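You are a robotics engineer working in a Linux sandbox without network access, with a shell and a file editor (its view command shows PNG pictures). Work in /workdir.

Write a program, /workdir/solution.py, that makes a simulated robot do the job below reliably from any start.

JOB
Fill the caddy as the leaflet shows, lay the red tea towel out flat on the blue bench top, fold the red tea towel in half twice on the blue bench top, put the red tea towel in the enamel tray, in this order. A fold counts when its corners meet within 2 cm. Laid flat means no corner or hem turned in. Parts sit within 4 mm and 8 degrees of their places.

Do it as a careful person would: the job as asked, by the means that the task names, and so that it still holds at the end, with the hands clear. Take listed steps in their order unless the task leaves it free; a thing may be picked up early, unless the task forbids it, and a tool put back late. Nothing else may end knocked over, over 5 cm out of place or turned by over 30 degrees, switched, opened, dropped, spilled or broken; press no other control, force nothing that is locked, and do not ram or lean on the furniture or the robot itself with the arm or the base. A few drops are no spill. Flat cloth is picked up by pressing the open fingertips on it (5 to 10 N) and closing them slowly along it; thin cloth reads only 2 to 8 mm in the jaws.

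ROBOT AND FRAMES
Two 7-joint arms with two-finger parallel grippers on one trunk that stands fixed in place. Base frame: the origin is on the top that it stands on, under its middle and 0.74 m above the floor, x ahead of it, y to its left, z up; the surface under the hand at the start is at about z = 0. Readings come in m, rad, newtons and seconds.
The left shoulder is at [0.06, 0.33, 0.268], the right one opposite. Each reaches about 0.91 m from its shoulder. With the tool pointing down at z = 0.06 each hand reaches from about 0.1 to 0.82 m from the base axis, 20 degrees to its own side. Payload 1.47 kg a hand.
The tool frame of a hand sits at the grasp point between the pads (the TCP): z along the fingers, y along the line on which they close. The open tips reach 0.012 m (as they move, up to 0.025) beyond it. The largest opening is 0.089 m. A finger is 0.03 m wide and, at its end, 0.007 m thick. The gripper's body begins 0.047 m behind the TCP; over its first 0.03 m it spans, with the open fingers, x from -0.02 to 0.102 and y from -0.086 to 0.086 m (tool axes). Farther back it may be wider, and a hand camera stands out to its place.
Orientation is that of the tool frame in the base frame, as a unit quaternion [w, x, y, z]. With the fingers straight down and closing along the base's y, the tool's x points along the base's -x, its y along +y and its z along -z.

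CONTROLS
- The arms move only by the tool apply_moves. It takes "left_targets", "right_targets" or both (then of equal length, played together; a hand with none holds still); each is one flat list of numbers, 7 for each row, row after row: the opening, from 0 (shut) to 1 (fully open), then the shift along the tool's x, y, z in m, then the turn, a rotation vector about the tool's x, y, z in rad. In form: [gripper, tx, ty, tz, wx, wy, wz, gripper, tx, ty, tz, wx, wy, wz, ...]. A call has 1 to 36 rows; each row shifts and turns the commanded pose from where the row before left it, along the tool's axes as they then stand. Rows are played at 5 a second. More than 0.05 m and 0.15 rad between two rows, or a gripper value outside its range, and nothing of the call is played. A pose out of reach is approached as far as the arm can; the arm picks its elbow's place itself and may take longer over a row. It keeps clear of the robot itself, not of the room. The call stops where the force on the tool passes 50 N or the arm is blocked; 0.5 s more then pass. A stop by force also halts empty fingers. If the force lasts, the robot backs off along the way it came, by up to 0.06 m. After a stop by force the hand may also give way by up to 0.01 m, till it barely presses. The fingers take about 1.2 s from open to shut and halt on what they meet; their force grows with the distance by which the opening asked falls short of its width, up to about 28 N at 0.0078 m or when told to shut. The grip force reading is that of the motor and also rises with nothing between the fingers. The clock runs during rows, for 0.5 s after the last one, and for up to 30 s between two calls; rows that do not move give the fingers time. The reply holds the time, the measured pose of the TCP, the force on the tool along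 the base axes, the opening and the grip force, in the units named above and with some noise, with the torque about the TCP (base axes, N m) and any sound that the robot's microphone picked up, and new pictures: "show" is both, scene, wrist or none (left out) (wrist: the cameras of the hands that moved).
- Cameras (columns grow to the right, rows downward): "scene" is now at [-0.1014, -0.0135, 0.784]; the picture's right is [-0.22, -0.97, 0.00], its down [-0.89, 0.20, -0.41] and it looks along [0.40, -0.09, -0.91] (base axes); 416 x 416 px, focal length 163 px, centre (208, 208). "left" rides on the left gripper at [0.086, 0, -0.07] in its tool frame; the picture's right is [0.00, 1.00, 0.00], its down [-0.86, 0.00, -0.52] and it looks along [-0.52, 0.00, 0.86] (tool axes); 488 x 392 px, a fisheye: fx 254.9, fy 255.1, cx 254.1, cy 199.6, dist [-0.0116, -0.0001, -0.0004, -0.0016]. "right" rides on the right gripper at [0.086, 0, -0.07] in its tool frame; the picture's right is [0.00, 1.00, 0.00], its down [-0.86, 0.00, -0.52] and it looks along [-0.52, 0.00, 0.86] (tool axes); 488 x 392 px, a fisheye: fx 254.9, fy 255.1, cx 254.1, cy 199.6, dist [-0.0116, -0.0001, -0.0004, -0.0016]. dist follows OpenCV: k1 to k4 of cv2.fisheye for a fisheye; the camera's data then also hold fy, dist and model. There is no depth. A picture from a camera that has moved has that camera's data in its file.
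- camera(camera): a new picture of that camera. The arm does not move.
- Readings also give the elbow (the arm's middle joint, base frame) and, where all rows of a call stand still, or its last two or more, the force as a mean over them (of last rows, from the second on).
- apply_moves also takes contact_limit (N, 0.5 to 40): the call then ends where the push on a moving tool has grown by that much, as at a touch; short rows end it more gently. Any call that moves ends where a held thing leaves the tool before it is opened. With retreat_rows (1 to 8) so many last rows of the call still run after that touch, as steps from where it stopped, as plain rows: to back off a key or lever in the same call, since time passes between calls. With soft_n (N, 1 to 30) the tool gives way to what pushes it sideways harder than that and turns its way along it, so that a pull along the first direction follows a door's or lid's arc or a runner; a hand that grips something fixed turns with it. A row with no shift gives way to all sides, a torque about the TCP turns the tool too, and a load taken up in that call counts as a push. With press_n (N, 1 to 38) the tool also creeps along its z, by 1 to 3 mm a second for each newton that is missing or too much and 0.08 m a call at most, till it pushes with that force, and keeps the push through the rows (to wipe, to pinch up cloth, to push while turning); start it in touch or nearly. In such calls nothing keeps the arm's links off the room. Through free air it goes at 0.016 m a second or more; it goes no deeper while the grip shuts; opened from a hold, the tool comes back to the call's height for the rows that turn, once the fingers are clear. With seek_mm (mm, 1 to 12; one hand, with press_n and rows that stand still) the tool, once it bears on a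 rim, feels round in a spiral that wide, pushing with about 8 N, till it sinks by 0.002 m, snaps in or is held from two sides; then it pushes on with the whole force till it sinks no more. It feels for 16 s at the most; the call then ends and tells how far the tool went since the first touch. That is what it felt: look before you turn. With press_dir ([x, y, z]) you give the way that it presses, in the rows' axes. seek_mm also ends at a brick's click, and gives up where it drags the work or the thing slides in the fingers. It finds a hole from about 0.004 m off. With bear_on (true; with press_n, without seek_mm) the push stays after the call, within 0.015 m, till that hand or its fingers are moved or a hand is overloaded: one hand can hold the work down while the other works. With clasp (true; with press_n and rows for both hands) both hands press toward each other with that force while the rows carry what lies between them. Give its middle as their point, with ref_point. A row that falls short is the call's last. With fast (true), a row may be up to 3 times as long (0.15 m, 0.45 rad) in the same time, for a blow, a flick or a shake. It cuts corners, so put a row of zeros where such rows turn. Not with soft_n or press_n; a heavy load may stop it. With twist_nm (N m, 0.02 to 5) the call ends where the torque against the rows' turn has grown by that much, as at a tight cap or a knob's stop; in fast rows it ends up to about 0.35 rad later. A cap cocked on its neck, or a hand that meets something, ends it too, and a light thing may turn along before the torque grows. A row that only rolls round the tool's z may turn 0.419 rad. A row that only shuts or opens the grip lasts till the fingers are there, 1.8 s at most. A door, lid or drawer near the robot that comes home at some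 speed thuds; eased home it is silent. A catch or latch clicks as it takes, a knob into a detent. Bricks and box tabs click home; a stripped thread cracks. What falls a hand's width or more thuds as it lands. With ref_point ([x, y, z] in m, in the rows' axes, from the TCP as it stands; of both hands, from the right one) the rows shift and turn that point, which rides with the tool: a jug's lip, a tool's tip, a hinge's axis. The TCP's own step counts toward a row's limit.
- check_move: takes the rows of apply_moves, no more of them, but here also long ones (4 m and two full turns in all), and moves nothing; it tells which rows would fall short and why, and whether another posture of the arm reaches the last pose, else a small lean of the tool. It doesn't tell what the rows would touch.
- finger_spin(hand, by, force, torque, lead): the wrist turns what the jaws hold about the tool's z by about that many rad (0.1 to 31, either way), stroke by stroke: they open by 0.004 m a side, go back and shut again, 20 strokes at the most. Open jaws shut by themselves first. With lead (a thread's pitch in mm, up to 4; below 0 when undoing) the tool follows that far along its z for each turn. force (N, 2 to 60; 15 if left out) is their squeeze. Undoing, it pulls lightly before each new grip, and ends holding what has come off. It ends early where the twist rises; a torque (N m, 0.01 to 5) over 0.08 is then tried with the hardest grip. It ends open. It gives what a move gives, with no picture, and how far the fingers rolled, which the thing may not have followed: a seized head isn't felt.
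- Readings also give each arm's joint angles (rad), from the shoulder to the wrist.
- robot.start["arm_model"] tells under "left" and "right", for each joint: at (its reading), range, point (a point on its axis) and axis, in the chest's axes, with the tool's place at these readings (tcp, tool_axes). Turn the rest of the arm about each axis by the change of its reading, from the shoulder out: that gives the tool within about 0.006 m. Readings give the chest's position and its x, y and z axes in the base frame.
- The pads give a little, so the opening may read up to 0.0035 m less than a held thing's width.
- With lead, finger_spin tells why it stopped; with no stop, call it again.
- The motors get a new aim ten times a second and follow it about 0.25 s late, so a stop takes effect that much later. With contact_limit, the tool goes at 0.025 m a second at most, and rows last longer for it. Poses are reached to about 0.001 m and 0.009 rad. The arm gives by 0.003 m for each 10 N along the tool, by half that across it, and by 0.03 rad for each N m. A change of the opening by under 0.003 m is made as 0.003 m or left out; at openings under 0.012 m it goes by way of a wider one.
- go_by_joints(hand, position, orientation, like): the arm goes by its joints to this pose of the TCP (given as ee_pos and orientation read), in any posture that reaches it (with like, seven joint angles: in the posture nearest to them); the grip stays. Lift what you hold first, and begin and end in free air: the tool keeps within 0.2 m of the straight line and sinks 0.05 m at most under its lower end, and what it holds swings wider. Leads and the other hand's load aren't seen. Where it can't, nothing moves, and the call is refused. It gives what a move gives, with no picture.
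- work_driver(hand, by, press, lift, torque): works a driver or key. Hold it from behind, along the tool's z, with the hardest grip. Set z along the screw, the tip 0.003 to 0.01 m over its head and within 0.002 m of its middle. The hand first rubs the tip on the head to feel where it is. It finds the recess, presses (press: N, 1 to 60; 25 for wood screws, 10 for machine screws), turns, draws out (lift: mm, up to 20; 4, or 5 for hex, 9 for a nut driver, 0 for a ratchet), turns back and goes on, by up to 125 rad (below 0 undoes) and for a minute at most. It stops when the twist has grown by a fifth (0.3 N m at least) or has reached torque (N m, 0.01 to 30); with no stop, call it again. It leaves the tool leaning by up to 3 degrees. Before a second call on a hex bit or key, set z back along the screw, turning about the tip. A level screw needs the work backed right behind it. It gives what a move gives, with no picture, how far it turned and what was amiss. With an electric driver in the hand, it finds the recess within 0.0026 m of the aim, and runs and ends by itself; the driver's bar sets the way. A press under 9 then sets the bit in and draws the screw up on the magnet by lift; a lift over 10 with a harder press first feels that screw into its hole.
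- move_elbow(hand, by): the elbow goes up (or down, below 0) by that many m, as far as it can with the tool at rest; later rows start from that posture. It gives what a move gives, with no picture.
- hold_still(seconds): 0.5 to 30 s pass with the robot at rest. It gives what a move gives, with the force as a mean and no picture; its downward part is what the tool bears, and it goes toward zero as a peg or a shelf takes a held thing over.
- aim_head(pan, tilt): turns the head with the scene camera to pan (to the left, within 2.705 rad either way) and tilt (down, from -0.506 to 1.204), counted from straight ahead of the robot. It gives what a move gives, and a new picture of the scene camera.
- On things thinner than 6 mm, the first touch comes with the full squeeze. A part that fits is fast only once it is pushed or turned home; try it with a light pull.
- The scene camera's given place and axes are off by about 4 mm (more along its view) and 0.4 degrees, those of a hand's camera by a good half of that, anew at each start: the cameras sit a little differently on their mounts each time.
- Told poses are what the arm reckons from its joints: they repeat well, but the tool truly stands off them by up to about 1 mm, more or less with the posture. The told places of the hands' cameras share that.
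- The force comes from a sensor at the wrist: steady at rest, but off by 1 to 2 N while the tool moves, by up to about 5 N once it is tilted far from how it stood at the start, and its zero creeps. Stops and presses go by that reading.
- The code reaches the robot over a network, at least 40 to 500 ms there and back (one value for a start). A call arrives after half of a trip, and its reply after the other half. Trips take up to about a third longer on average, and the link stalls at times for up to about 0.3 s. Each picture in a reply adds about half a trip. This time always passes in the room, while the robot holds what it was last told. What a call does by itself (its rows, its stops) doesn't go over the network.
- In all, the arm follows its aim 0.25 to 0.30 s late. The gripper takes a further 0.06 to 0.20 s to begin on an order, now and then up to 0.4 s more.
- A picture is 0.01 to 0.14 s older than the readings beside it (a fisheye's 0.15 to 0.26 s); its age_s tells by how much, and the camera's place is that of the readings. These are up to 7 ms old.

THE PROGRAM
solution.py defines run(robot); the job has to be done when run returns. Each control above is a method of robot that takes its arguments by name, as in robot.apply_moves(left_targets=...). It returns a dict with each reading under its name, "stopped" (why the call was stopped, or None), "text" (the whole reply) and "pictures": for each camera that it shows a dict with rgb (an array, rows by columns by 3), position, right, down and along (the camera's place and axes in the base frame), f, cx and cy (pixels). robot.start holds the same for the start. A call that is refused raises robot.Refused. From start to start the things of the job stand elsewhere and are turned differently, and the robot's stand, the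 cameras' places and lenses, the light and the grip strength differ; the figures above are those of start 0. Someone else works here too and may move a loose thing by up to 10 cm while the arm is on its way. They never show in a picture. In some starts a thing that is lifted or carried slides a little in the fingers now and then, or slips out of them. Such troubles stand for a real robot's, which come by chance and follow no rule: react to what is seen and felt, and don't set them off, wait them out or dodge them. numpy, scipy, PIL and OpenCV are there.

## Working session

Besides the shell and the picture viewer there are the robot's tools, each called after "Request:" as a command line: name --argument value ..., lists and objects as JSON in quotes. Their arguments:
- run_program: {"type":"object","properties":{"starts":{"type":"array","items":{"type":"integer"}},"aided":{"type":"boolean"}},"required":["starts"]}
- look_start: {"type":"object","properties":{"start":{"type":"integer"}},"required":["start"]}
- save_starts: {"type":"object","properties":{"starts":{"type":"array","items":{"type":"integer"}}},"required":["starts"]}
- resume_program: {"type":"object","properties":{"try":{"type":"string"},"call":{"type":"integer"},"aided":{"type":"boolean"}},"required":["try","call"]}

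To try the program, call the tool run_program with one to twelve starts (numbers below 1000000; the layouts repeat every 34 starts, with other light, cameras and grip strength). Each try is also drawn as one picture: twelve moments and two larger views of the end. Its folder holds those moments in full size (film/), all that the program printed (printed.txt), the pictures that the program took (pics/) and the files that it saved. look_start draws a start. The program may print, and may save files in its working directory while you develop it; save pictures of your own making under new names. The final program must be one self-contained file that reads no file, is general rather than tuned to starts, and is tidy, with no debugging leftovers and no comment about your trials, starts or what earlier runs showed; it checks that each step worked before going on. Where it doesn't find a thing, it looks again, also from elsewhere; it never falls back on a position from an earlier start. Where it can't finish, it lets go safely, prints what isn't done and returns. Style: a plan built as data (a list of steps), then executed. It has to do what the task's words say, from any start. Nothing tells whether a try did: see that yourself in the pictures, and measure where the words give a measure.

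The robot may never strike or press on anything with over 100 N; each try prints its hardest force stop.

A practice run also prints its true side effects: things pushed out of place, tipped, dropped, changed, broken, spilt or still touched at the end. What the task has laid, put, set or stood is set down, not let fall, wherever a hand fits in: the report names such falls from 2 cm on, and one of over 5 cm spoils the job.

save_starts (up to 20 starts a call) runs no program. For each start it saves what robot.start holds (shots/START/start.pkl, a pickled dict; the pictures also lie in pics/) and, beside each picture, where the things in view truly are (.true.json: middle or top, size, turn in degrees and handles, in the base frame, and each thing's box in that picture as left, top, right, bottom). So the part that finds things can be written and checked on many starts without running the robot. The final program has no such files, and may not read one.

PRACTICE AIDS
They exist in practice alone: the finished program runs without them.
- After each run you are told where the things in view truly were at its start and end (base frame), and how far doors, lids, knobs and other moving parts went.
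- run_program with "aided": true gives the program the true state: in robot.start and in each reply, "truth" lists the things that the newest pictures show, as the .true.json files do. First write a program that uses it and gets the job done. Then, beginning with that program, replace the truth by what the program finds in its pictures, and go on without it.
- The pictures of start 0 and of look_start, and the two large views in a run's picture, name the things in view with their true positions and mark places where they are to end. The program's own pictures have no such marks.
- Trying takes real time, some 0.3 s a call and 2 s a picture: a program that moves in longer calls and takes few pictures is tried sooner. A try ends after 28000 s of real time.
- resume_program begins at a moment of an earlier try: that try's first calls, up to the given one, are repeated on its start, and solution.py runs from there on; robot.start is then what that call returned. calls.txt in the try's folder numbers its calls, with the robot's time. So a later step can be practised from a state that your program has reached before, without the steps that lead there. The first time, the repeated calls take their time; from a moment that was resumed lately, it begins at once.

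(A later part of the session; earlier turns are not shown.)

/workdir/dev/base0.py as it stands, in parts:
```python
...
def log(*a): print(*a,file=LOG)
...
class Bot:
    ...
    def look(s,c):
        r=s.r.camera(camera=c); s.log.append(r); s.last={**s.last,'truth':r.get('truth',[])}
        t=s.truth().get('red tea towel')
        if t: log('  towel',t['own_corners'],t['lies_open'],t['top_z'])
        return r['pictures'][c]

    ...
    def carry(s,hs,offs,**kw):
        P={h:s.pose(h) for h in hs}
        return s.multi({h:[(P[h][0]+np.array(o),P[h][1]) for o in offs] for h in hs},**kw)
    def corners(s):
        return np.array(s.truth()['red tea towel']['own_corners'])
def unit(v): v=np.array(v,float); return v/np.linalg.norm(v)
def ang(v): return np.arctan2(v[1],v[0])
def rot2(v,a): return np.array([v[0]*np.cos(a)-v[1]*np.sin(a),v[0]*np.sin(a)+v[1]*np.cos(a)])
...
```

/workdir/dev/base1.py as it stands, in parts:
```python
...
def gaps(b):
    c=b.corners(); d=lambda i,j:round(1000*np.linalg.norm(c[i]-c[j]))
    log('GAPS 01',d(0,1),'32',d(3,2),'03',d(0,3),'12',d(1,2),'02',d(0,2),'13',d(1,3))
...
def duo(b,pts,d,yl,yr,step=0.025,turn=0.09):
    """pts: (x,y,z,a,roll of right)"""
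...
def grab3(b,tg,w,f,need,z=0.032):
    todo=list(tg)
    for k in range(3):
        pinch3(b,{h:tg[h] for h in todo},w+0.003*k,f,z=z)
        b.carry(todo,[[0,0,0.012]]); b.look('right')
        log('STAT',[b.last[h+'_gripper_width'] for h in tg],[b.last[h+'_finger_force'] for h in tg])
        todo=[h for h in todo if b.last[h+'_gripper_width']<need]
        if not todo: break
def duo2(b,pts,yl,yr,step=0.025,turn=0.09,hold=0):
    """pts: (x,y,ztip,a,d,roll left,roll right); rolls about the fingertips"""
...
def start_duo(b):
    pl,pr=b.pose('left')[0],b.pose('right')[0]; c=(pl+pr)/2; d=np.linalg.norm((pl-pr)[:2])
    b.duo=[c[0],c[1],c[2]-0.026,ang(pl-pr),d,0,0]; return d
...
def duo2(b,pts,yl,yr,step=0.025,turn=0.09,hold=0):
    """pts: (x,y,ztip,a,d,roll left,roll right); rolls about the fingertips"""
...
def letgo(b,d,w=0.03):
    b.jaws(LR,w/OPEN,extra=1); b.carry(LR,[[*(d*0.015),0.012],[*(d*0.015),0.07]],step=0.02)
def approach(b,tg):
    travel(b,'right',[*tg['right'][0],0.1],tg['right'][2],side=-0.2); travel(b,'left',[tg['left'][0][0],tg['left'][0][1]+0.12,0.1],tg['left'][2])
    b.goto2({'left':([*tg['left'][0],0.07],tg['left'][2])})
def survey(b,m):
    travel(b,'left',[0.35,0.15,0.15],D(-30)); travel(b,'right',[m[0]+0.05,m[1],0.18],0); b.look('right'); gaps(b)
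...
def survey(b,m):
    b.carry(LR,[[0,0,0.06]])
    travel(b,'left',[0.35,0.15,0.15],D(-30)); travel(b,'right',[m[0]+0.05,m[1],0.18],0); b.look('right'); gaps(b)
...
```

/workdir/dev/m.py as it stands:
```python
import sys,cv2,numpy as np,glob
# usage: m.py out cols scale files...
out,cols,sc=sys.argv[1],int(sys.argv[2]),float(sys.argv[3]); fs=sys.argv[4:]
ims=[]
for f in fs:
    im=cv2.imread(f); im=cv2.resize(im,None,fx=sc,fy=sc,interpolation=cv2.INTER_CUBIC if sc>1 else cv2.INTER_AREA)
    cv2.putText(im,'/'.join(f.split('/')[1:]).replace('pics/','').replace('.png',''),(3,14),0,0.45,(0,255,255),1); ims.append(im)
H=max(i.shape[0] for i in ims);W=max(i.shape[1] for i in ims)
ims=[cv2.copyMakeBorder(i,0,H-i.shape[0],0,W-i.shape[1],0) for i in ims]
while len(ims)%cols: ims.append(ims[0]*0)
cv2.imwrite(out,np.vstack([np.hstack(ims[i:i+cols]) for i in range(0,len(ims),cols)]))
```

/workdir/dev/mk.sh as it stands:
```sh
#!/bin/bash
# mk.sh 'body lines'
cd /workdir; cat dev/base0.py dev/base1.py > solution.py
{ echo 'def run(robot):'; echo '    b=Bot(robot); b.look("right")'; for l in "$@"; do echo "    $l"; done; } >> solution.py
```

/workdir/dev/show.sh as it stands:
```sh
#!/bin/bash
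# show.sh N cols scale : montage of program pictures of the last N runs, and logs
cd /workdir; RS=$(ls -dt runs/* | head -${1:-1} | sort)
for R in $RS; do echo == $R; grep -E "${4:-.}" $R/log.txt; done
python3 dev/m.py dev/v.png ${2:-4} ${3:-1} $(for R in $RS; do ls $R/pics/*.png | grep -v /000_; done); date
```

Request:
resume_program --try "runs/035_start29" --call 68 --aided true

```text
start 29: the program ran to its end; ended at 242 s after 83 calls; force stops 0; side effects: none; picture: runs/036_start29/film.png
truly, at the start (base frame, m): sauce caddy middle [0.47, -0.767, 0.017], turned 97.0 degrees; tomato sauce bottle middle [0.312, -0.599, 0.065], turned 175.0 degrees; mustard bottle middle [0.34, -0.731, 0.065], turned 67.0 degrees; relish bottle middle [0.268, -0.766, 0.065], turned -162.0 degrees; salt pot middle [0.19, -0.567, 0.035], turned 131.0 degrees; pepper pot middle [0.412, -0.597, 0.035], turned -53.0 degrees; herb pot middle [0.237, -0.688, 0.035], turned -180.0 degrees; red tea towel middle [0.381, -0.293, 0.003], its own corners [[0.452, -0.25, 0.002], [0.188, -0.098, 0.004], [0.37, -0.319, 0.002], [0.569, -0.489, 0.004]], 72% lying open; blue bench top top [0.24, -0.3, 0.0], turned 90.0 degrees; towel tray top [0.395, 0.045, 0.004], turned 90.0 degrees; enamel tray middle [0.395, 0.045, 0.015], turned 90.0 degrees; leaflet middle [0.049, -0.667, 0.133], turned 92.0 degrees
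truly, at the end (base frame, m): sauce caddy middle [0.47, -0.767, 0.017], turned 97.0 degrees; tomato sauce bottle middle [0.312, -0.599, 0.065], turned 175.0 degrees; mustard bottle middle [0.34, -0.731, 0.065], turned 67.0 degrees; salt pot middle [0.19, -0.567, 0.035], turned 131.0 degrees; pepper pot middle [0.412, -0.597, 0.035], turned -53.0 degrees; red tea towel middle [0.43, -0.256, 0.006], its own corners [[0.314, -0.101, 0.001], [0.329, -0.395, 0.001], [0.397, -0.395, 0.001], [0.375, -0.119, 0.001]], 45% lying open; blue bench top top [0.24, -0.3, 0.0], turned 90.0 degrees; towel tray top [0.395, 0.045, 0.004], turned 90.0 degrees; enamel tray middle [0.395, 0.045, 0.015], turned 90.0 degrees; leaflet middle [0.049, -0.667, 0.133], turned 92.0 degrees
```

```bash
cd /workdir; grep STAT runs/036*/log.txt; grep -n "^def \|^class " dev/base1.py
```

```text
STAT T47 w38 f10 i15 w 2.2 F 28 in  28  24 side   3   1; back  -5  19 gap  19   1 | w 2.2 F 28 in  31  26 side   5   3; back  -1  18 gap  18   3
STAT T49 w44 f10 i15 w 4.1 F  8 in  42  29 side   0   5; back  12  13 gap  20  13 | w 3.7 F 28 in  43  38 side  -0   4; back   9   9 gap  18  -3
STAT T63 w38 f10 i15 w 4.4 F  2 in  26  25 side  -0   9; back  -9  -7 gap  22  21 | w 2.2 F 28 in  30  19 side  18  13; back  -3 -10 gap  11   6
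STAT T64 w44 f10 i15 w 5.9 F  4 in  41  41 side  -1  -3; back  13  10 gap  19  23 | w 5.9 F 21 in  37  36 side   2   5; back   6  23 gap  28  -2
STAT T64 w54 f10 i15 w 11.8 F 28 in  38  35 side   1   1; back -15  -7 gap  27  19 | w 11.5 F 26 in  43  33 side  -1   2; back  -3   1 gap  32  -4
STAT T47 w38 f16 i15 w 3.0 F  5 in  31  17 side  -3  -2; back  14   8 gap  20  17 | w 2.2 F 26 in  32  16 side  -1   9; back  -1   4 gap  37  -5
STAT T49 w44 f16 i15 w 11.8 F 24 in  39  34 side  -3  -1; back   4   7 gap  24  23 | w 4.1 F 28 in  36  30 side  -3   1; back   4   9 gap  42 -12
STAT T63 w38 f16 i15 w 3.0 F 10 in  45  24 side   4   6; back  -6   6 gap  35  30 | w 3.3 F 28 in  39  34 side   4  -4; back   6  33 gap  69  -8
STAT T64 w44 f16 i15 w 4.1 F 28 in  34  35 side   1   2; back   6  16 gap  43  26 | w 4.4 F 28 in  36  28 side  14  -0; back   3   0 gap  67   7
STAT T64 w54 f16 i15 w 4.8 F 20 in  52  40 side   5   3; back  13  29 gap  60  21 | w 4.8 F 16 in  47  29 side  -2   4; back  22  23 gap  68   4
1:def slide(b,tg,f=4,step=0.012):
14:def frame(c):
17:def pin(b,h,p,yaw,f=8):
21:def overview(b,m):
25:def flatten(b,M):
43:def square(b,M):
52:def fold1(b,w=0.034,g=0.027,f=9,roll=0):
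72:def lay(b,hs,P0,d,L,yaw,z0=0.026,n=8,pic=True):
76:def hang1(b,a=0.2,w=0.05,f=8,xe=0.32):
97:def rolled(yaw,d,rho):
100:def lay(b,hs,P1,d,L,yaw,drag=0.05,rho=0,zend=0.034,z0=0.026,step=0.015):
106:def hang1(b,a=0.2,w=0.05,f=8,xe=0.48,bias=0,sg=1,**kw):
125:def unpinch(b,hs,w,f=4):
130:def pinch2(b,tg,w,f,dw=0.005):
137:def stat(b,trials,a=0.2):
155:def pinch2(b,tg,w,f,dw=0.005,z=0.032):
163:def gaps(b):
166:def hang1(b,a=0.2,w=0.037,f=9,xe=0.48):
192:def hang2(b,w=0.04,f=9,xe=0.29):
207:def pairpose(c,z,a,d,t):
211:def under1(b,w=0.038,f=10,g=0.026,xl=0.5,ins=0.022,rel=0.034,ahead=0.04):
238:def smooth_release(b,d,f=3,w=0.045,hs=LR):
247:def grab(b,G,Y,w,f,need,z=0.032):
255:def under1(b,w=0.038,f=10,g=0.026,xl=0.5,ins=0.022,ahead=0.036):
275:def pair(b,pts,step=0.025,turn=0.14,d=0.122,t=D(4)):
278:def under2(b,w=0.045,f=12,g=0.03,xl=0.28,yc=-0.19,ahead=0.04):
296:def jl(b,h,tag=''):
301:class Arm:
326:def travel(b,h,p,yaw,tilt=0):
329:def duo(b,pts,d,yl,yr,step=0.025,turn=0.09):
342:def bring(b,E,zs):
345:def op1(b,w=0.038,f=10,g=0.026,ins=0.022,xl=0.29,ahead=0.036):
358:def op2(b,w=0.042,f=12,g=0.028,ins=0.022,xl=0.36,ahead=0.04):
371:def pinch3(b,tg,w,f,z=0.032,dw=0.005):
381:def grab3(b,tg,w,f,need,z=0.032):
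389:def duo2(b,pts,yl,yr,step=0.025,turn=0.09,hold=0):
402:def start_duo(b):
405:def op1(b,w=0.038,f=10,T=0.052,ins=0.022,xl=0.27,rho=D(-30),pull=0.005,lead=0.008,f2=3):
420:def drag(b,h,p,d,f,yaw=0,step=0.005):
429:def swung(arm,p,R,side):
437:def travel(b,h,p,yaw,tilt=0,side=0):
440:def spread(b,tg,w,f=6):
446:def statA(b,trials,ins=0.03):
463:def duo2(b,pts,yl,yr,step=0.025,turn=0.09,hold=0):
476:def mid_stat(b,IJ,u):
481:def letgo(b,d,w=0.03):
483:def approach(b,tg):
486:def survey(b,m):
488:def opA(b,w=0.038,f=10,bias=0,ins=0.03,pull=0.004,xe=0.49,y=-0.24,drag=0.04):
497:def opB(b,w=0.042,f=12,bias=0,ins=0.025,pull=0.003,ye=-0.27,drag=0.04):
507:def spread(b,n,w=0.055,f=8,w0=0,hs=LR):
513:def upright(b,h):
515:def fold_back(b,m,e,T,d,Y,z0,rho=D(-40),short=0.004,zl=0.004,f2=8):
521:def op1(b,w=0.038,f=10,T=0.06,ins=0.022,xl=0.285,pull=0.005,**kw):
532:def statE(b,trials,ins=0.022):
544:def survey(b,m):
547:def fold_back(b,m,e,T,d,Y,z0,rho=D(-35),short=0.002,zl=0.004,f2=8,wo=0.042):
553:def turn(b,p,q,y0,y1,f=6,w=0.085):
559:def op2(b,w=0.04,f=12,T=0.047,ins=0.022,d0=0.165,xl=0.33,pull=0.003,**kw):
570:def respread(b,m,e,d,Y,s0=0.035,w0=0.055,w1=0.088,f=8,z=0.004):
576:def op1(b,w=0.038,f=10,T=0.063,ins=0.022,xl=0.285,pull=0.005,**kw):
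588:def stat2(b,trials):
```

```bash
cd /workdir; ls runs/036_start29 runs/030_start29; sed -n '371,388p;429,600p' dev/base1.py
```

```text
runs/030_start29:
calls.txt
film
film.png
log.txt
pics
printed.txt
solution.py

runs/036_start29:
calls.txt
film
film.png
log.txt
pics
printed.txt
solution.py
def pinch3(b,tg,w,f,z=0.032,dw=0.005):
    """tg: hand->(anchor xy, direction to the edge, yaw); the inner finger stays put"""
    for h in tg: b.grip[h]=w/OPEN
    b.goto2({h:([*(p+n*w/2),z+0.02],y) for h,(p,n,y) in tg.items()})
    b.goto2({h:([*(p+n*w/2),z],y) for h,(p,n,y) in tg.items()},step=0.02)
    k=int(np.ceil((w-0.018)/dw)); ws=[w]*5+list(np.linspace(w,0.018,k+1)[1:])+[0,0,0]; rows={}
    for h,(p,n,y) in tg.items():
        R=b.pose(h)[1]; b.grip[h]=0
        rows[h]=[[x/OPEN,*(R.T@np.array([*(n*(max(x,0.002)-max(px,0.002))/2),0])),0,0,0] for px,x in zip([w]+ws,ws)]
    return b.send(rows,press_n=f)
def grab3(b,tg,w,f,need,z=0.032):
    todo=list(tg)
    for k in range(3):
        pinch3(b,{h:tg[h] for h in todo},w+0.003*k,f,z=z)
        b.carry(todo,[[0,0,0.012]]); b.look('right')
        log('STAT',[b.last[h+'_gripper_width'] for h in tg],[b.last[h+'_finger_force'] for h in tg])
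        todo=[h for h in todo if b.last[h+'_gripper_width']<need]
        if not todo: break
def swung(arm,p,R,side):
    q=arm.upright(p,R); az=np.arctan2(p[1]-arm.pt[0,1],p[0]-arm.pt[0,0]); n=np.array([-np.sin(az),np.cos(az),0])
    for i in range(60):
        p0,R0,P,Ax=arm.fk(q); e=np.r_[p-p0,Rot.from_matrix(R@R0.T).as_rotvec(),np.clip(side-(P[3]-P[1])@n,-0.02,0.02)]
        if np.abs(e).max()<3e-4: break
        J=np.vstack([np.cross(Ax,p0-P).T,Ax.T,np.r_[np.cross(Ax[:3],P[3]-P[:3])@n,0,0,0,0]])
        d=J.T@np.linalg.solve(J@J.T+1e-4*np.eye(7),e); q=q+d*min(1,0.2/np.abs(d).max())
    return q
def travel(b,h,p,yaw,tilt=0,side=0):
    R=down(yaw,tilt); q=swung(A[h],np.array(p,float),R,side); x,y,z,w=Rot.from_matrix(R).as_quat()
    b.last=b.r.go_by_joints(hand=h,position=[float(v) for v in p],orientation=[w,x,y,z],like=[float(v) for v in q]); jl(b,h,'travel t%.0f'%b.last['clock'])
def spread(b,tg,w,f=6):
    rows={}; ws=[0]*4+list(np.linspace(0.015,w,7))+[w]
    for h,(p,n,y) in tg.items():
        R=b.pose(h)[1]; b.grip[h]=w/OPEN
        rows[h]=[[x/OPEN,*(R.T@np.array([*(n*(x-px)/2),0])),0,0,0] for px,x in zip([0]+ws,ws)]
    b.send(rows,press_n=f); b.carry(list(tg),[[0,0,0.025]])
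def statA(b,trials,ins=0.03):
    first=True; IJ={'left':(1,2,1),'right':(0,3,-1)}
    for w,f,bias in trials:
        c=b.corners()[:,:2]; tg={}
        for h,(i,j,sg) in IJ.items():
            u=unit(c[i]-c[j]); v=rot2(u,np.pi/2)
            tg[h]=((c[i]+c[j])/2-sg*ins*v+(bias+w/2)*u,-u,ang(-v))
        if first:
            travel(b,'right',[*tg['right'][0],0.1],tg['right'][2],side=-0.2); travel(b,'left',[tg['left'][0][0]+0.03,-0.12,0.1],tg['left'][2]); first=False
            b.goto2({'left':([*tg['left'][0],0.08],tg['left'][2])}); b.look('scene')
        pinch3(b,tg,w,f)
        b.carry(LR,[[0,0,0.012]]); b.look('right'); c2=b.corners()[:,:2]; o=[]
        for h,(i,j,sg) in IJ.items():
            p=b.pose(h)[0][:2]; u=-tg[h][1]
            o.append('len0 %.0f anch %.0f mov %.0f diff %.0f w %.1f F %.0f'%(1000*np.linalg.norm(c[i]-c[j]),1000*(c2[i]-p)@u,1000*(p-c2[j])@u,1000*(c2[j]+c2[i]-2*p)@u,1000*b.last[h+'_gripper_width'],b.last[h+'_finger_force']))
        log('STAT',w,f,bias,' | '.join(o))
        spread(b,tg,w+0.012); b.last['truth']=b.r.camera(camera='right')['truth']
def duo2(b,pts,yl,yr,step=0.025,turn=0.09,hold=0):
    """pts: (x,y,ztip,a,d,roll left,roll right); rolls about the fingertips"""
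    Q=[]; pts=np.array([b.duo]+[list(p) for p in pts],float); pts[0,3]+=round((pts[1,3]-pts[0,3])/(2*np.pi))*2*np.pi; b.duo=pts[-1]
    for a,c in zip(pts,pts[1:]):
        n=int(max(abs(c[[3,5,6]]-a[[3,5,6]]))//D(15))+1; Q+=[a+(c-a)*k/n for k in range(1,n+1)]
    P={h:[] for h in LR}
    for x,y,z,a,d,rl,rr in Q+[Q[-1]]*hold:
        e=np.array([np.cos(a),np.sin(a),0])
        for h,s,r,yy in(('left',1,rl,yl),('right',-1,rr,yr)):
            R=Rot.from_rotvec(-r*e).as_matrix()@down(a+yy)
            P[h].append((np.array([x,y,z])+s*e*d/2-0.026*R[:,2],R))
    b.multi(P,step=step,turn=turn)
    for h in LR: jl(b,h)
def mid_stat(b,IJ,u):
    c=b.corners()[:,:2]; o=[]
    for h,(i,j) in IJ.items():
        p=b.pose(h)[0][:2]; o.append('%s %.0f %.0f diff %.0f'%(h,1000*(c[i]-p)@u,1000*(p-c[j])@u,1000*(c[j]+c[i]-2*p)@u))
    log('STAT',' | '.join(o))
def letgo(b,d,w=0.03):
    b.jaws(LR,w/OPEN,extra=1); b.carry(LR,[[*(d*0.015),0.012],[*(d*0.015),0.07]],step=0.02)
def approach(b,tg):
    travel(b,'right',[*tg['right'][0],0.1],tg['right'][2],side=-0.2); travel(b,'left',[tg['left'][0][0],tg['left'][0][1]+0.12,0.1],tg['left'][2])
    b.goto2({'left':([*tg['left'][0],0.07],tg['left'][2])})
def survey(b,m):
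    travel(b,'left',[0.35,0.15,0.15],D(-30)); travel(b,'right',[m[0]+0.05,m[1],0.18],0); b.look('right'); gaps(b)
def opA(b,w=0.038,f=10,bias=0,ins=0.03,pull=0.004,xe=0.49,y=-0.24,drag=0.04):
    c=b.corners()[:,:2]; tg={}
    for h,(i,j,sg) in {'left':(1,2,1),'right':(0,3,-1)}.items():
        u=unit(c[i]-c[j]); v=rot2(u,np.pi/2); tg[h]=((c[i]+c[j])/2-sg*ins*v+(bias+w/2)*u,-u,ang(-v))
    approach(b,tg); grab3(b,tg,w,f,0.001); mid_stat(b,{'left':(1,2),'right':(0,3)},u)
    d=start_duo(b)+pull; x0,y0,_,a=b.duo[:4]; L=0.225-w/2; q=D(90); Y=(np.pi,np.pi); xs=xe-0.225-drag+0.02; a=a%(2*np.pi)
    duo2(b,[(x0,y0+0.02,0.08,a,d,0,0),(x0,y+0.02,L+0.03,a-D(40),d,0,0),(x0-0.03,y,L+0.03,q,d,0,0),(xs+0.03,y,L+0.03,q,d,0,0)],*Y,hold=3); b.look('right'); gaps(b)
    duo2(b,[(xs+0.03,y,L+0.008,q,d,0,0),(xs+0.06,y,L-0.02,q,d,0,0),(xs+0.12,y,L-0.06,q,d,0,0),(xe-0.01,y,0.025,q,d,0,0),(xe+0.03,y,0.008,q,d,0,0)],*Y,step=0.015); b.look('right')
    letgo(b,np.array([1.,0])); survey(b,[xe-0.1,y])
def opB(b,w=0.042,f=12,bias=0,ins=0.025,pull=0.003,ye=-0.27,drag=0.04):
    c=b.corners()[:,:2]; k1=(c[0]+c[3])/2; k2=(c[1]+c[2])/2
    k1=(c[0]+c[1])/2; k2=(c[2]+c[3])/2
    k1,k2=sorted([(c[0]+c[3])/2,(c[1]+c[2])/2],key=lambda p:-p[1]); u=unit(k1-k2); v=rot2(u,np.pi/2); m=(k1+k2)/2+(bias+w/2)*u
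    tg={'left':(m-ins*v,-u,ang(v)),'right':(m-(0.222-ins)*v,-u,ang(-v))}
    approach(b,tg); grab3(b,tg,w,f,0.003,z=0.036); mid_stat(b,{'left':(1,0),'right':(2,3)},u)
    d=start_duo(b)+pull; x0,y0,_,a=b.duo[:4]; L=0.155-w/2; q=np.pi; Y=(0,np.pi); ys=ye+0.155+drag-0.02; x=0.38
    duo2(b,[(x0,y0+0.03,0.08,q,d,0,0),(x,y0+0.08,L+0.03,q,d,0,0),(x,ys,L+0.03,q,d,0,0)],*Y,hold=3); b.look('right'); gaps(b)
    duo2(b,[(x,ys,L+0.008,q,d,0,0),(x,ys-0.03,L-0.02,q,d,0,0),(x,ys-0.08,L-0.055,q,d,0,0),(x,ye+0.03,0.028,q,d,0,0),(x,ye,0.012,q,d,0,0)],*Y,step=0.015); b.look('right')
    letgo(b,np.array([0,-1.])); b.carry(['left'],[[0,0.12,0]]); survey(b,[x,ye+0.08])
def spread(b,n,w=0.055,f=8,w0=0,hs=LR):
    rows={}; ws=[w0]*5+list(np.linspace(max(0.015,w0+0.006),w,8))+[w]
    for h in hs:
        R=b.pose(h)[1]; b.grip[h]=w/OPEN
        rows[h]=[[x/OPEN,*(R.T@np.array([*(n*(x-px)/2),0])),0,0,0] for px,x in zip([w0]+ws,ws)]
    b.send(rows,press_n=f); b.carry(hs,[[0,0,0.04]])
def upright(b,h):
    b.last=b.r.move_elbow(hand=h,by=0.3); jl(b,h,'elbow')
def fold_back(b,m,e,T,d,Y,z0,rho=D(-40),short=0.004,zl=0.004,f2=8):
    n=rot2(e,np.pi/2); a=ang(e)
    at=lambda s,z,r:(*(m-s*n),z,a,d,r,r)
    duo2(b,[at(T+0.13,z0,0),at(T+0.05,0.065,rho),at(T+short-0.003,0.022+zl,rho)],*Y,step=0.015); b.look('right')
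    duo2(b,[at(T+short,0.008+zl,rho),at(T+short,0.004+zl,0)],*Y,step=0.01); b.look('right')
    spread(b,n,f=f2); b.look('right'); gaps(b)
def op1(b,w=0.038,f=10,T=0.06,ins=0.022,xl=0.285,pull=0.005,**kw):
    c=b.corners()[:,:2]; e=unit(c[0]-c[1]); n=rot2(e,np.pi/2); a=ang(e)
    tg={'left':(c[0]-ins*e-T*n,n,a+np.pi),'right':(c[1]+ins*e-T*n,n,a)}
    for h in LR: travel(b,h,[*tg[h][0],0.12],tg[h][2])
    grab3(b,tg,w,f,0.001); d=start_duo(b)+pull
    L=0.45-T; y=-0.245; q=D(90); Y=(np.pi,0)
    duo2(b,[(0.39,-0.17,0.11,D(25),d,0,0),(0.39,-0.2,0.23,D(60),d,0,0),(0.36,-0.23,0.37,q,d,D(10),0),(xl,y,L+0.03,q,d,D(15),0)],*Y,hold=5); b.look('right')
    duo2(b,[(xl,y,L+0.008,q,d,D(15),0),(xl+0.035,y,L-0.012,q,d,D(15),0),(xl+0.10,y,L-0.06,q,d,D(10),0),(xl+0.29,y,L-0.245,q,d,0,0)],*Y,step=0.015); upright(b,'right'); b.look('right')
    c=b.corners()[:,:2]
    fold_back(b,(c[3]+c[2])/2,unit(c[3]-c[2]),T,d-pull/2,Y,L-0.26,**kw)
    survey(b,[0.4,y])
def statE(b,trials,ins=0.022):
    first=True
    for T,w,f,*kw in trials:
        c=b.corners()[:,:2]; e=unit(c[0]-c[1]); n=rot2(e,np.pi/2); a=ang(e)
        tg={'left':(c[0]-ins*e-T*n,n,a+np.pi),'right':(c[1]+ins*e-T*n,n,a)}
        if first:
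            for h in LR: travel(b,h,[*tg[h][0],0.12],tg[h][2])
            first=False
        pinch3(b,tg,w,f,*kw); b.carry(LR,[[0,0,0.012]]); W={h:(1000*b.last[h+'_gripper_width'],b.last[h+'_finger_force']) for h in LR}
        c2=b.corners()[:,:2] if b.look('right') else 0
        spread(b,n,w=w+0.012); b.last['truth']=b.r.camera(camera='scene')['truth']; b.look('right'); c3=b.corners()[:,:2]
        log('STAT T%.0f w%.0f f%.0f'%(T*1000,w*1000,f),kw,' | '.join('w %.1f F %2.0f in %3.0f side %3.0f far %3.0f; back %3.0f %3.0f len %.0f'%(*W[h],-1000*(c2-c)[i]@n,1000*(c2-c)[i]@e*sg,1000*(c2-c)[j]@n,-1000*(c3-c)[i]@n,1000*(c3-c)[i]@e*sg,1000*np.linalg.norm(c3[i]-c3[j])) for h,i,j,sg in(('left',0,3,-1),('right',1,2,1))))
def survey(b,m):
    b.carry(LR,[[0,0,0.06]])
    travel(b,'left',[0.35,0.15,0.15],D(-30)); travel(b,'right',[m[0]+0.05,m[1],0.18],0); b.look('right'); gaps(b)
def fold_back(b,m,e,T,d,Y,z0,rho=D(-35),short=0.002,zl=0.004,f2=8,wo=0.042):
    n=rot2(e,np.pi/2); a=ang(e)
    at=lambda s,z,r:(*(m-s*n),z,a,d,r,r)
    duo2(b,[at(T+0.11,z0,0),at(T+0.045,0.06,rho),at(T+short-0.002,0.02+zl,rho)],*Y,step=0.015); b.look('right')
    duo2(b,[at(T+short,0.008+zl,rho),at(T+short,0.005+zl,0)],*Y,step=0.01); b.look('right')
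    spread(b,n,f=f2,w=wo); b.look('right'); gaps(b)
def turn(b,p,q,y0,y1,f=6,w=0.085):
    h='right'; b.grip[h]=w/OPEN
    b.goto2({h:([*p,0.06],y0)}); b.goto2({h:([*p,0.025],y0)},step=0.02)
    n=int(max(abs(y1-y0)/0.07,np.linalg.norm(q-p)/0.008))+1; rows=[[w/OPEN]+[0]*6]*6
    for k in range(n): rows=rows+[[w/OPEN,*(down(y0+(y1-y0)*k/n).T@np.array([*(q-p),0])/n),0,0,-(y1-y0)/n]]
    b.send({h:rows},press_n=f); b.carry([h],[[0,0,0.12]]); b.look(h); gaps(b)
def op2(b,w=0.04,f=12,T=0.047,ins=0.022,d0=0.165,xl=0.33,pull=0.003,**kw):
    c=b.corners()[:,:2]; k1=(c[0]+c[3])/2; k2=(c[1]+c[2])/2; n=unit(k1-k2); e=rot2(n,-np.pi/2); a=ang(e)
    tg={'left':(k1+(ins+d0)*e-T*n,n,a),'right':(k1+ins*e-T*n,n,a+np.pi)}
    travel(b,'right',[tg['right'][0][0],tg['right'][0][1]-0.05,0.12],tg['right'][2]); travel(b,'left',[tg['left'][0][0],tg['left'][0][1]+0.05,0.12],tg['left'][2])
    grab3(b,tg,w,f,0.003,z=0.036); d=start_duo(b)+pull; x0,y,_,a=b.duo[:4]
    L=0.31-T; q=D(90); Y=(0,np.pi)
    duo2(b,[(x0+0.05,y,0.13,q,d,0,0),(x0+0.1,y,L+0.01,q,d,0,0),(xl,y,L+0.03,q,d,0,0)],*Y,hold=5); b.look('right'); gaps(b)
    duo2(b,[(xl,y,L+0.008,q,d,0,0),(xl+0.035,y,L-0.012,q,d,0,0),(xl+0.10,y,L-0.06,q,d,0,0),(xl+0.22,y,L-0.175,q,d,0,0)],*Y,step=0.015); b.look('right'); b.look('left')
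    c=b.corners()[:,:2]; e=np.array([0,1.])
    fold_back(b,(c[1]+c[2])/2+(ins+d0/2)*e,e,T,d-pull/2,Y,L-0.18,zl=0.008,**kw)
    survey(b,[0.42,y])
def respread(b,m,e,d,Y,s0=0.035,w0=0.055,w1=0.088,f=8,z=0.004):
    n=rot2(e,np.pi/2); a=ang(e)
    for h in LR: b.grip[h]=w0/OPEN
    tg={h:(m+sg*e*d/2-n*(s0+w0/2),a+y) for h,sg,y in zip(LR,(1,-1),Y)}
    b.goto2({h:([*p,0.065],y) for h,(p,y) in tg.items()}); b.goto2({h:([*p,0.028+z],y) for h,(p,y) in tg.items()},step=0.02)
    spread(b,n,w=w1,f=f,w0=w0); b.look('right'); gaps(b)
def op1(b,w=0.038,f=10,T=0.063,ins=0.022,xl=0.285,pull=0.005,**kw):
    c=b.corners()[:,:2]; e=unit(c[0]-c[1]); n=rot2(e,np.pi/2); a=ang(e)
    tg={'left':(c[0]-ins*e-T*n,n,a+np.pi),'right':(c[1]+ins*e-T*n,n,a)}
    for h in LR: travel(b,h,[*tg[h][0],0.12],tg[h][2])
    grab3(b,tg,w,f,0.001); d=start_duo(b)+pull; T=0.062
    L=0.45-T; y=-0.245; q=D(90); Y=(np.pi,0)
    duo2(b,[(0.39,-0.17,0.11,D(25),d,0,0),(0.39,-0.2,0.23,D(60),d,0,0),(0.36,-0.23,0.37,q,d,D(10),0),(xl,y,L+0.03,q,d,D(15),0)],*Y,hold=5)
    duo2(b,[(xl,y,L+0.008,q,d,D(15),0),(xl+0.035,y,L-0.012,q,d,D(15),0),(xl+0.10,y,L-0.06,q,d,D(10),0),(xl+0.29,y,L-0.245,q,d,0,0)],*Y,step=0.015); b.look('right')
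    c=b.corners()[:,:2]; m=(c[3]+c[2])/2; e=unit(c[3]-c[2])
    fold_back(b,m,e,T,d-pull/2,Y,L-0.26,wo=0.05,**kw)
    respread(b,m,e,d-pull,Y)
    survey(b,[0.4,y])
def stat2(b,trials):
    first=True
    for T,w,f,ins in trials:
        c=b.corners()[:,:2]; k1=(c[0]+c[3])/2; k2=(c[1]+c[2])/2; e=unit(k1-k2); n=rot2(e,np.pi/2); a=ang(e)
        tg={'left':(k1-ins*e-T*n,n,a+np.pi),'right':(k2+ins*e-T*n,n,a)}
        if first:
            for h in LR: travel(b,h,[*tg[h][0],0.12],tg[h][2])
            first=False
        pinch3(b,tg,w,f,z=0.034); b.carry(LR,[[0,0,0.012]]); W={h:(1000*b.last[h+'_gripper_width'],b.last[h+'_finger_force']) for h in LR}
        c2=b.corners()[:,:2] if b.look('right') else 0
        spread(b,n,w=w+0.008); b.last['truth']=b.r.camera(camera='scene')['truth']; c3=b.corners()[:,:2]
        log('STAT T%.0f w%.0f f%.0f i%.0f'%(T*1000,w*1000,f,ins*1000),' | '.join('w %.1f F %2.0f in %3.0f %3.0f side %3.0f %3.0f; back %3.0f %3.0f gap %3.0f %3.0f'%(*W[h],*(-1000*(c2-c)[[i,j]]@n),*(1000*(c2-c)[[i,j]]@e*sg),*(-1000*(c3-c)[[i,j]]@n),1000*(c3[i]-c3[j])@n,1000*(c3[i]-c3[j])@e) for h,i,j,sg in(('left',0,3,-1),('right',1,2,1))))
```

```bash
cd /workdir; for r in runs/02[0-9]* runs/03[0-3]*; do echo "== $r"; grep -E "STAT|MID|mid|gaps|GAP" $r/log.txt | cut -c1-220 | head -14; done
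```

```text
== runs/020_start29
STAT 0.036 8 0 left len0 310 far 155 near 146 diff -10 w 0.0 F 22 | right len0 311 far 143 near 138 diff -4 w 2.2 F 28
STAT 0.036 8 0.004 left len0 309 far 139 near 144 diff 5 w 1.9 F 28 | right len0 312 far 144 near 137 diff -6 w 2.2 F 28
STAT 0.036 8 -0.004 left len0 308 far 135 near 143 diff 8 w 2.2 F 28 | right len0 305 far 126 near 138 diff 12 w 1.9 F 28
STAT 0.036 8 0.008 left len0 307 far 149 near 128 diff -21 w 2.2 F 27 | right len0 279 far 154 near 121 diff -33 w 1.9 F 28
STAT 0.044 8 0 left len0 286 far 150 near 126 diff -24 w 3.0 F 4 | right len0 297 far 122 near 148 diff 26 w 2.2 F 6
STAT 0.044 8 0.004 left len0 300 far 149 near 127 diff -22 w 3.0 F 6 | right len0 304 far 142 near 133 diff -8 w 3.3 F 6
STAT 0.044 8 -0.004 left len0 294 far 149 near 126 diff -22 w 3.0 F 3 | right len0 289 far 126 near 147 diff 21 w 3.0 F 6
STAT 0.044 8 0.008 left len0 295 far 147 near 126 diff -21 w 3.0 F 3 | right len0 293 far 140 near 137 diff -2 w 3.0 F 5
STAT 0.028 8 0 left len0 303 far 148 near 141 diff -7 w 1.9 F 8 | right len0 285 far 151 near 134 diff -16 w 0.0 F 6
STAT 0.028 8 0.004 left len0 296 far 152 near 119 diff -33 w 2.2 F 8 | right len0 302 far 155 near 141 diff -14 w 0.0 F 23
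STAT 0.028 8 -0.004 left len0 280 far 120 near 156 diff 37 w 2.2 F 6 | right len0 296 far 154 near 138 diff -16 w 1.9 F 7
STAT 0.028 8 0.008 left len0 299 far 146 near 144 diff -2 w 2.2 F 2 | right len0 280 far 159 near 120 diff -39 w 2.2 F 3
== runs/021_start29
STAT left -7 0.0
STAT right 15 0.0022
STAT left -20 0.0022
STAT right -17 0.0033
STAT left -13 0.01
STAT right -6 0.0022
GAPS 01 11 32 8 03 455 12 456 02 459 13 452
STAT2 [ 216.  206. -209. -209.] 0.0022
GAPS 01 84 32 100 03 95 12 85 02 122 13 134
== runs/022_start29
== runs/023_start29
STAT [0.0022, 0.003]
GAPS 01 20 32 17 03 439 12 453 02 449 13 444
== runs/024_start29
STAT [0.0022, 0.003]
GAPS 01 7 32 13 03 440 12 454 02 449 13 444
STAT [0.0041, 0.0081]
GAPS 01 59 32 7 03 49 12 31 02 46 13 30
== runs/025_start29
== runs/026_start29
STAT [0.0019, 0.0019]
GAPS 01 297 32 310 03 29 12 54 02 301 13 311
STAT [0.0, 0.003]
STAT [0.0, 0.0022]
STAT [0.0, 0.0092]
GAPS 01 66 32 306 03 281 12 133 02 77 13 230
== runs/027_start29
STAT [0.0022, 0.0022] [27.8, 28.3]
GAPS 01 311 32 298 03 8 12 56 02 300 13 310
== runs/028_start29
GAPS 01 309 32 310 03 6 12 42 02 311 13 309
== runs/029_start29
STAT 0.038 10 0 len0 452 anch 203 mov 212 diff -9 w 2.2 F 28 | len0 453 anch 209 mov 203 diff 6 w 2.2 F 28
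STAT 0.038 10 0.003 len0 426 anch 194 mov 227 diff -32 w 2.2 F 28 | len0 446 anch 192 mov 220 diff -29 w 1.1 F 9
STAT 0.038 10 -0.003 len0 423 anch 186 mov 208 diff -22 w 2.2 F 28 | len0 412 anch 193 mov 222 diff -29 w 2.2 F 28
STAT 0.038 10 0.006 len0 401 anch 178 mov 224 diff -47 w 2.2 F 28 | len0 415 anch 174 mov 218 diff -44 w 2.2 F 27
STAT 0.038 10 -0.006 len0 406 anch 191 mov 211 diff -20 w 2.2 F 28 | len0 408 anch 191 mov 182 diff 9 w 2.2 F 28
STAT 0.038 10 0 len0 411 anch 199 mov 210 diff -11 w 1.9 F 28 | len0 405 anch 183 mov 189 diff -6 w 2.2 F 28
STAT 0.046 10 0 len0 417 anch 184 mov 226 diff -42 w 2.2 F 27 | len0 410 anch 183 mov 182 diff 1 w 2.2 F 28
STAT 0.046 10 0.003 len0 424 anch 184 mov 228 diff -43 w 2.2 F 28 | len0 409 anch 180 mov 184 diff -4 w 2.2 F 28
STAT 0.046 10 -0.003 len0 426 anch 192 mov 227 diff -36 w 2.2 F 10 | len0 407 anch 183 mov 180 diff 3 w 2.2 F 28
STAT 0.032 10 0 len0 427 anch 194 mov 221 diff -27 w 2.2 F 28 | len0 406 anch 182 mov 191 diff -9 w 0.0 F 0
STAT 0.032 10 0.003 len0 417 anch 188 mov 230 diff -43 w 0.0 F 0 | len0 390 anch 180 mov 181 diff -1 w 0.0 F 19
STAT 0.032 10 -0.003 len0 418 anch 194 mov 222 diff -27 w 2.2 F 28 | len0 364 anch 170 mov 160 diff 10 w 3.0 F 7
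== runs/030_start29
STAT [0.0022, 0.0022] [27.7, 28.1]
STAT left 202 213 diff -10 | right 210 204 diff 7
GAPS 01 310 32 309 03 31 12 25 02 320 13 301
GAPS 01 313 32 311 03 29 12 12 02 324 13 300
STAT [0.0022, 0.0033] [27.9, 11.5]
STAT [0.0041, 0.0033] [28.5, 12.1]
STAT left 129 133 diff -4 | right 122 104 diff 17
GAPS 01 7 32 47 03 39 12 33 02 28 13 44
GAPS 01 17 32 44 03 56 12 32 02 17 13 64
== runs/031_start29
STAT [0.0015, 0.0019] [28.1, 28.0]
GAPS 01 307 32 310 03 16 12 13 02 312 13 305
GAPS 01 251 32 304 03 16 12 66 02 306 13 251
== runs/032_start29
STAT T52 w38 f10 [] w 2.2 F 28 in  37 side  -0 far   0; back   6  -3 len 447 | w 2.2 F 28 in  36 side   0 far   0; back   3   2 len 449
STAT T46 w38 f10 [] w 2.2 F 28 in  30 side   0 far   0; back  -1  -1 len 448 | w 2.2 F 28 in  31 side   1 far   1; back   0   0 len 448
STAT T58 w38 f10 [] w 1.5 F 28 in  43 side  -2 far   0; back  10  -3 len 438 | w 2.2 F 12 in  31 side   7 far   7; back   1  12 len 441
STAT T64 w38 f10 [] w 2.2 F 26 in  34 side  -1 far   0; back  -1  -1 len 439 | w 2.2 F 28 in  30 side  -3 far   0; back  -7  -4 len 448
STAT T70 w38 f10 [] w 1.9 F 28 in  39 side  -4 far   0; back   4  -3 len 436 | w 2.2 F 28 in  38 side  -4 far   0; back   3  -2 len 445
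STAT T52 w32 f10 [] w 0.0 F  0 in  14 side   4 far   0; back   4   4 len 431 | w 1.9 F  4 in  23 side   7 far   0; back  -0   6 len 445
STAT T46 w32 f10 [] w 2.2 F  6 in  32 side  -3 far   0; back  -4  -3 len 436 | w 3.0 F  3 in  31 side  -3 far   0; back  -5  -3 len 450
STAT T58 w32 f10 [] w 2.2 F 28 in  39 side  -1 far   0; back   7  -2 len 428 | w 1.9 F 28 in  26 side  -0 far   0; back  -3   1 len 452
STAT T64 w32 f10 [] w 1.5 F 10 in  30 side  -4 far  -0; back -16   3 len 444 | w 3.0 F 12 in  32 side  -1 far   1; back  -4   1 len 454
STAT T70 w32 f10 [] w 2.2 F 12 in  42 side  -2 far  -0; back   5  -3 len 439 | w 1.9 F 28 in  26 side  10 far   3; back  -1   4 len 452
STAT T52 w45 f10 [] w 3.0 F 14 in  43 side  -1 far   0; back   3  -0 len 436 | w 0.0 F 20 in  15 side   3 far   0; back   6   2 len 447
STAT T46 w45 f10 [] w 3.0 F 12 in  30 side   0 far   0; back   1   1 len 435 | w 3.0 F 12 in  33 side   5 far   0; back  -1   1 len 448
STAT T58 w45 f10 [] w 3.0 F 28 in  43 side   0 far  -0; back  -7  -1 len 442 | w 3.0 F 13 in  42 side  -2 far   2; back   9  -4 len 436
STAT T64 w45 f10 [] w 2.2 F 28 in  32 side  -3 far   0; back  -2  -1 len 444 | w 3.0 F 12 in  31 side  -0 far   0; back  -4  -1 len 440
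== runs/033_start29
STAT [0.0022, 0.0019] [28.1, 27.9]
GAPS 01 300 32 307 03 5 12 20 02 302 13 305
GAPS 01 300 32 307 03 5 12 20 02 302 13 305
GAPS 01 300 32 305 03 5 12 43 02 301 13 304
STAT [0.003, 0.0044] [4.5, 27.7]
GAPS 01 260 32 251 03 6 12 31 02 256 13 255
GAPS 01 19 32 32 03 14 12 25 02 23 13 14
GAPS 01 19 32 32 03 14 12 25 02 23 13 14
```

```bash
cd /workdir; cat >> dev/base1.py <<'EOF'
def cs(b,tag,cam='right'):
    b.look(cam); c=b.corners(); log('CS',tag,' '.join('(%d %d %d)'%tuple(np.round(1000*p)) for p in c)); gaps(b)
def opB(b,w=0.044,f=10,bias=0,ins=0.017,ins2=0.025,pull=0.003,ye=-0.15,graze=0.06):
    c=b.corners()[:,:2]
    k1,k2=sorted([(c[0]+c[3])/2,(c[1]+c[2])/2],key=lambda p:-p[1]); u=unit(k1-k2); v=rot2(u,np.pi/2); m=(k1+k2)/2-(bias+w/2)*u
    tg={'left':(m-ins*v,u,ang(v)),'right':(m-(0.222-ins2)*v,u,ang(-v))}
    approach(b,tg); grab3(b,tg,w,f,0.003,z=0.036); cs(b,'pinched','left')
    d=start_duo(b)+pull; x0,y0,_,a=b.duo[:4]; L=0.155-0.0155; q=np.pi; Y=(0,np.pi); x=x0; ys=y0-0.12
    duo2(b,[(x0,y0,0.08,q,d,0,0),(x,y0,L+0.03,q,d,0,0),(x,ys,L+0.03,q,d,0,0)],*Y,hold=4); cs(b,'hang'); b.look('left')
    duo2(b,[(x,ys,L+0.004,q,d,0,0),(x,ys+graze,L-0.014,q,d,0,0)],*Y,step=0.015); cs(b,'graze','left')
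    duo2(b,[(x,ys+graze+0.05,L-0.05,q,d,0,0),(x,ye-0.03,0.028,q,d,0,0),(x,ye,0.012,q,d,0,0)],*Y,step=0.015); cs(b,'laid','left')
    letgo(b,np.array([0,1.])); b.carry(['left'],[[0,0.12,0]]); survey(b,[x,ye-0.08]); cs(b,'end')
EOF
dev/mk.sh "opB(b)"
```

```text
(no output)
```

Request:
resume_program --try "runs/035_start29" --call 68 --aided true

```text
start 29: the program crashed; ended at 156 s after 28 calls; force stops 0; side effects: none; picture: runs/037_start29/film.png
truly, at the start (base frame, m): sauce caddy middle [0.47, -0.767, 0.017], turned 97.0 degrees; tomato sauce bottle middle [0.312, -0.599, 0.065], turned 175.0 degrees; mustard bottle middle [0.34, -0.731, 0.065], turned 67.0 degrees; relish bottle middle [0.268, -0.766, 0.065], turned -162.0 degrees; salt pot middle [0.19, -0.567, 0.035], turned 131.0 degrees; pepper pot middle [0.412, -0.597, 0.035], turned -53.0 degrees; herb pot middle [0.237, -0.688, 0.035], turned -180.0 degrees; red tea towel middle [0.381, -0.293, 0.003], its own corners [[0.452, -0.25, 0.002], [0.188, -0.098, 0.004], [0.37, -0.319, 0.002], [0.569, -0.489, 0.004]], 72% lying open; blue bench top top [0.24, -0.3, 0.0], turned 90.0 degrees; towel tray top [0.395, 0.045, 0.004], turned 90.0 degrees; enamel tray middle [0.395, 0.045, 0.015], turned 90.0 degrees; leaflet middle [0.049, -0.667, 0.133], turned 92.0 degrees
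truly, at the end (base frame, m): sauce caddy middle [0.47, -0.767, 0.017], turned 97.0 degrees; tomato sauce bottle middle [0.312, -0.599, 0.065], turned 175.0 degrees; mustard bottle middle [0.34, -0.731, 0.065], turned 67.0 degrees; relish bottle middle [0.268, -0.766, 0.065], turned -162.0 degrees; salt pot middle [0.19, -0.567, 0.035], turned 131.0 degrees; pepper pot middle [0.412, -0.597, 0.035], turned -53.0 degrees; herb pot middle [0.237, -0.688, 0.035], turned -180.0 degrees; red tea towel middle [0.438, -0.304, 0.026], its own corners [[0.324, -0.268, 0.001], [0.313, -0.334, 0.001], [0.362, -0.33, 0.001], [0.391, -0.206, 0.001]], 19% lying open; blue bench top top [0.24, -0.3, 0.0], turned 90.0 degrees; towel tray top [0.395, 0.045, 0.004], turned 90.0 degrees; enamel tray middle [0.395, 0.045, 0.015], turned 90.0 degrees
Traceback (most recent call last):
  File "solution.py", line 705, in run
    opB(b)
    ~~~^^^
  File "solution.py", line 702, in opB
    letgo(b,np.array([0,1.])); b.carry(['left'],[[0,0.12,0]]); survey(b,[x,ye-0.08]); cs(b,'end')
                                                               ~~~~~~^^^^^^^^^^^^^^^
  File "solution.py", line 637, in survey
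    travel(b,'left',[0.35,0.15,0.15],D(-30)); travel(b,'right',[m[0]+0.05,m[1],0.18],0); b.look('right'); gaps(b)
                                              ~~~~~~^^^^^^^^^^^^^^^^^^^^^^^^^^^^^^^^^^^
  File "solution.py", line 530, in travel
    b.last=b.r.go_by_joints(hand=h,position=[float(v) for v in p],orientation=[w,x,y,z],like=[float(v) for v in q]); jl(b,h,'travel t%.0f'%b.last['clock'])
           ~~~~~~~~~~~~~~~~^^^^^^^^^^^^^^^^^^^^^^^^^^^^^^^^^^^^^^^^^^^^^^^^^^^^^^^^^^^^^^^^^^^^^^^^^^^^^^^^^^^^^^^^
Refused: it found no way there; nothing moved
```

```bash
cd /workdir; dev/show.sh 1 4 0.9 'STAT|CS|GAPS|>>'
```

```text
== runs/037_start29
STAT [0.003, 0.0022] [11.7, 11.6]
STAT [0.003, 0.0056] [11.0, 3.1]
CS pinched (302 -133 1) (295 -414 3) (293 -414 1) (320 -102 1)
GAPS 01 281 32 313 03 36 12 3 02 281 13 313
  >> left hand out of reach, approached as far as the arm can: row 8 (row 8: the arm would meet the other arm; short by 0.008 m and 0.0 rad)
CS hang (313 -262 34) (293 -294 26) (361 -320 1) (374 -223 1)
GAPS 01 39 32 98 03 80 12 77 02 82 13 111
  >> left hand out of reach, approached as far as the arm can: row 1 (row 1: the arm would meet the other arm; short by 0.012 m and 0.0 rad)
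CS graze (312 -262 34) (290 -301 27) (360 -320 1) (374 -222 1)
GAPS 01 45 32 99 03 81 12 77 02 82 13 118
  >> left hand out of reach, approached as far as the arm can: row 1 (row 1: the arm would meet the other arm; short by 0.012 m and 0.0 rad)
CS laid (305 -268 30) (289 -286 24) (361 -328 1) (379 -213 1)
GAPS 01 25 32 116 03 97 12 86 02 87 13 118
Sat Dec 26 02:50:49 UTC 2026
```

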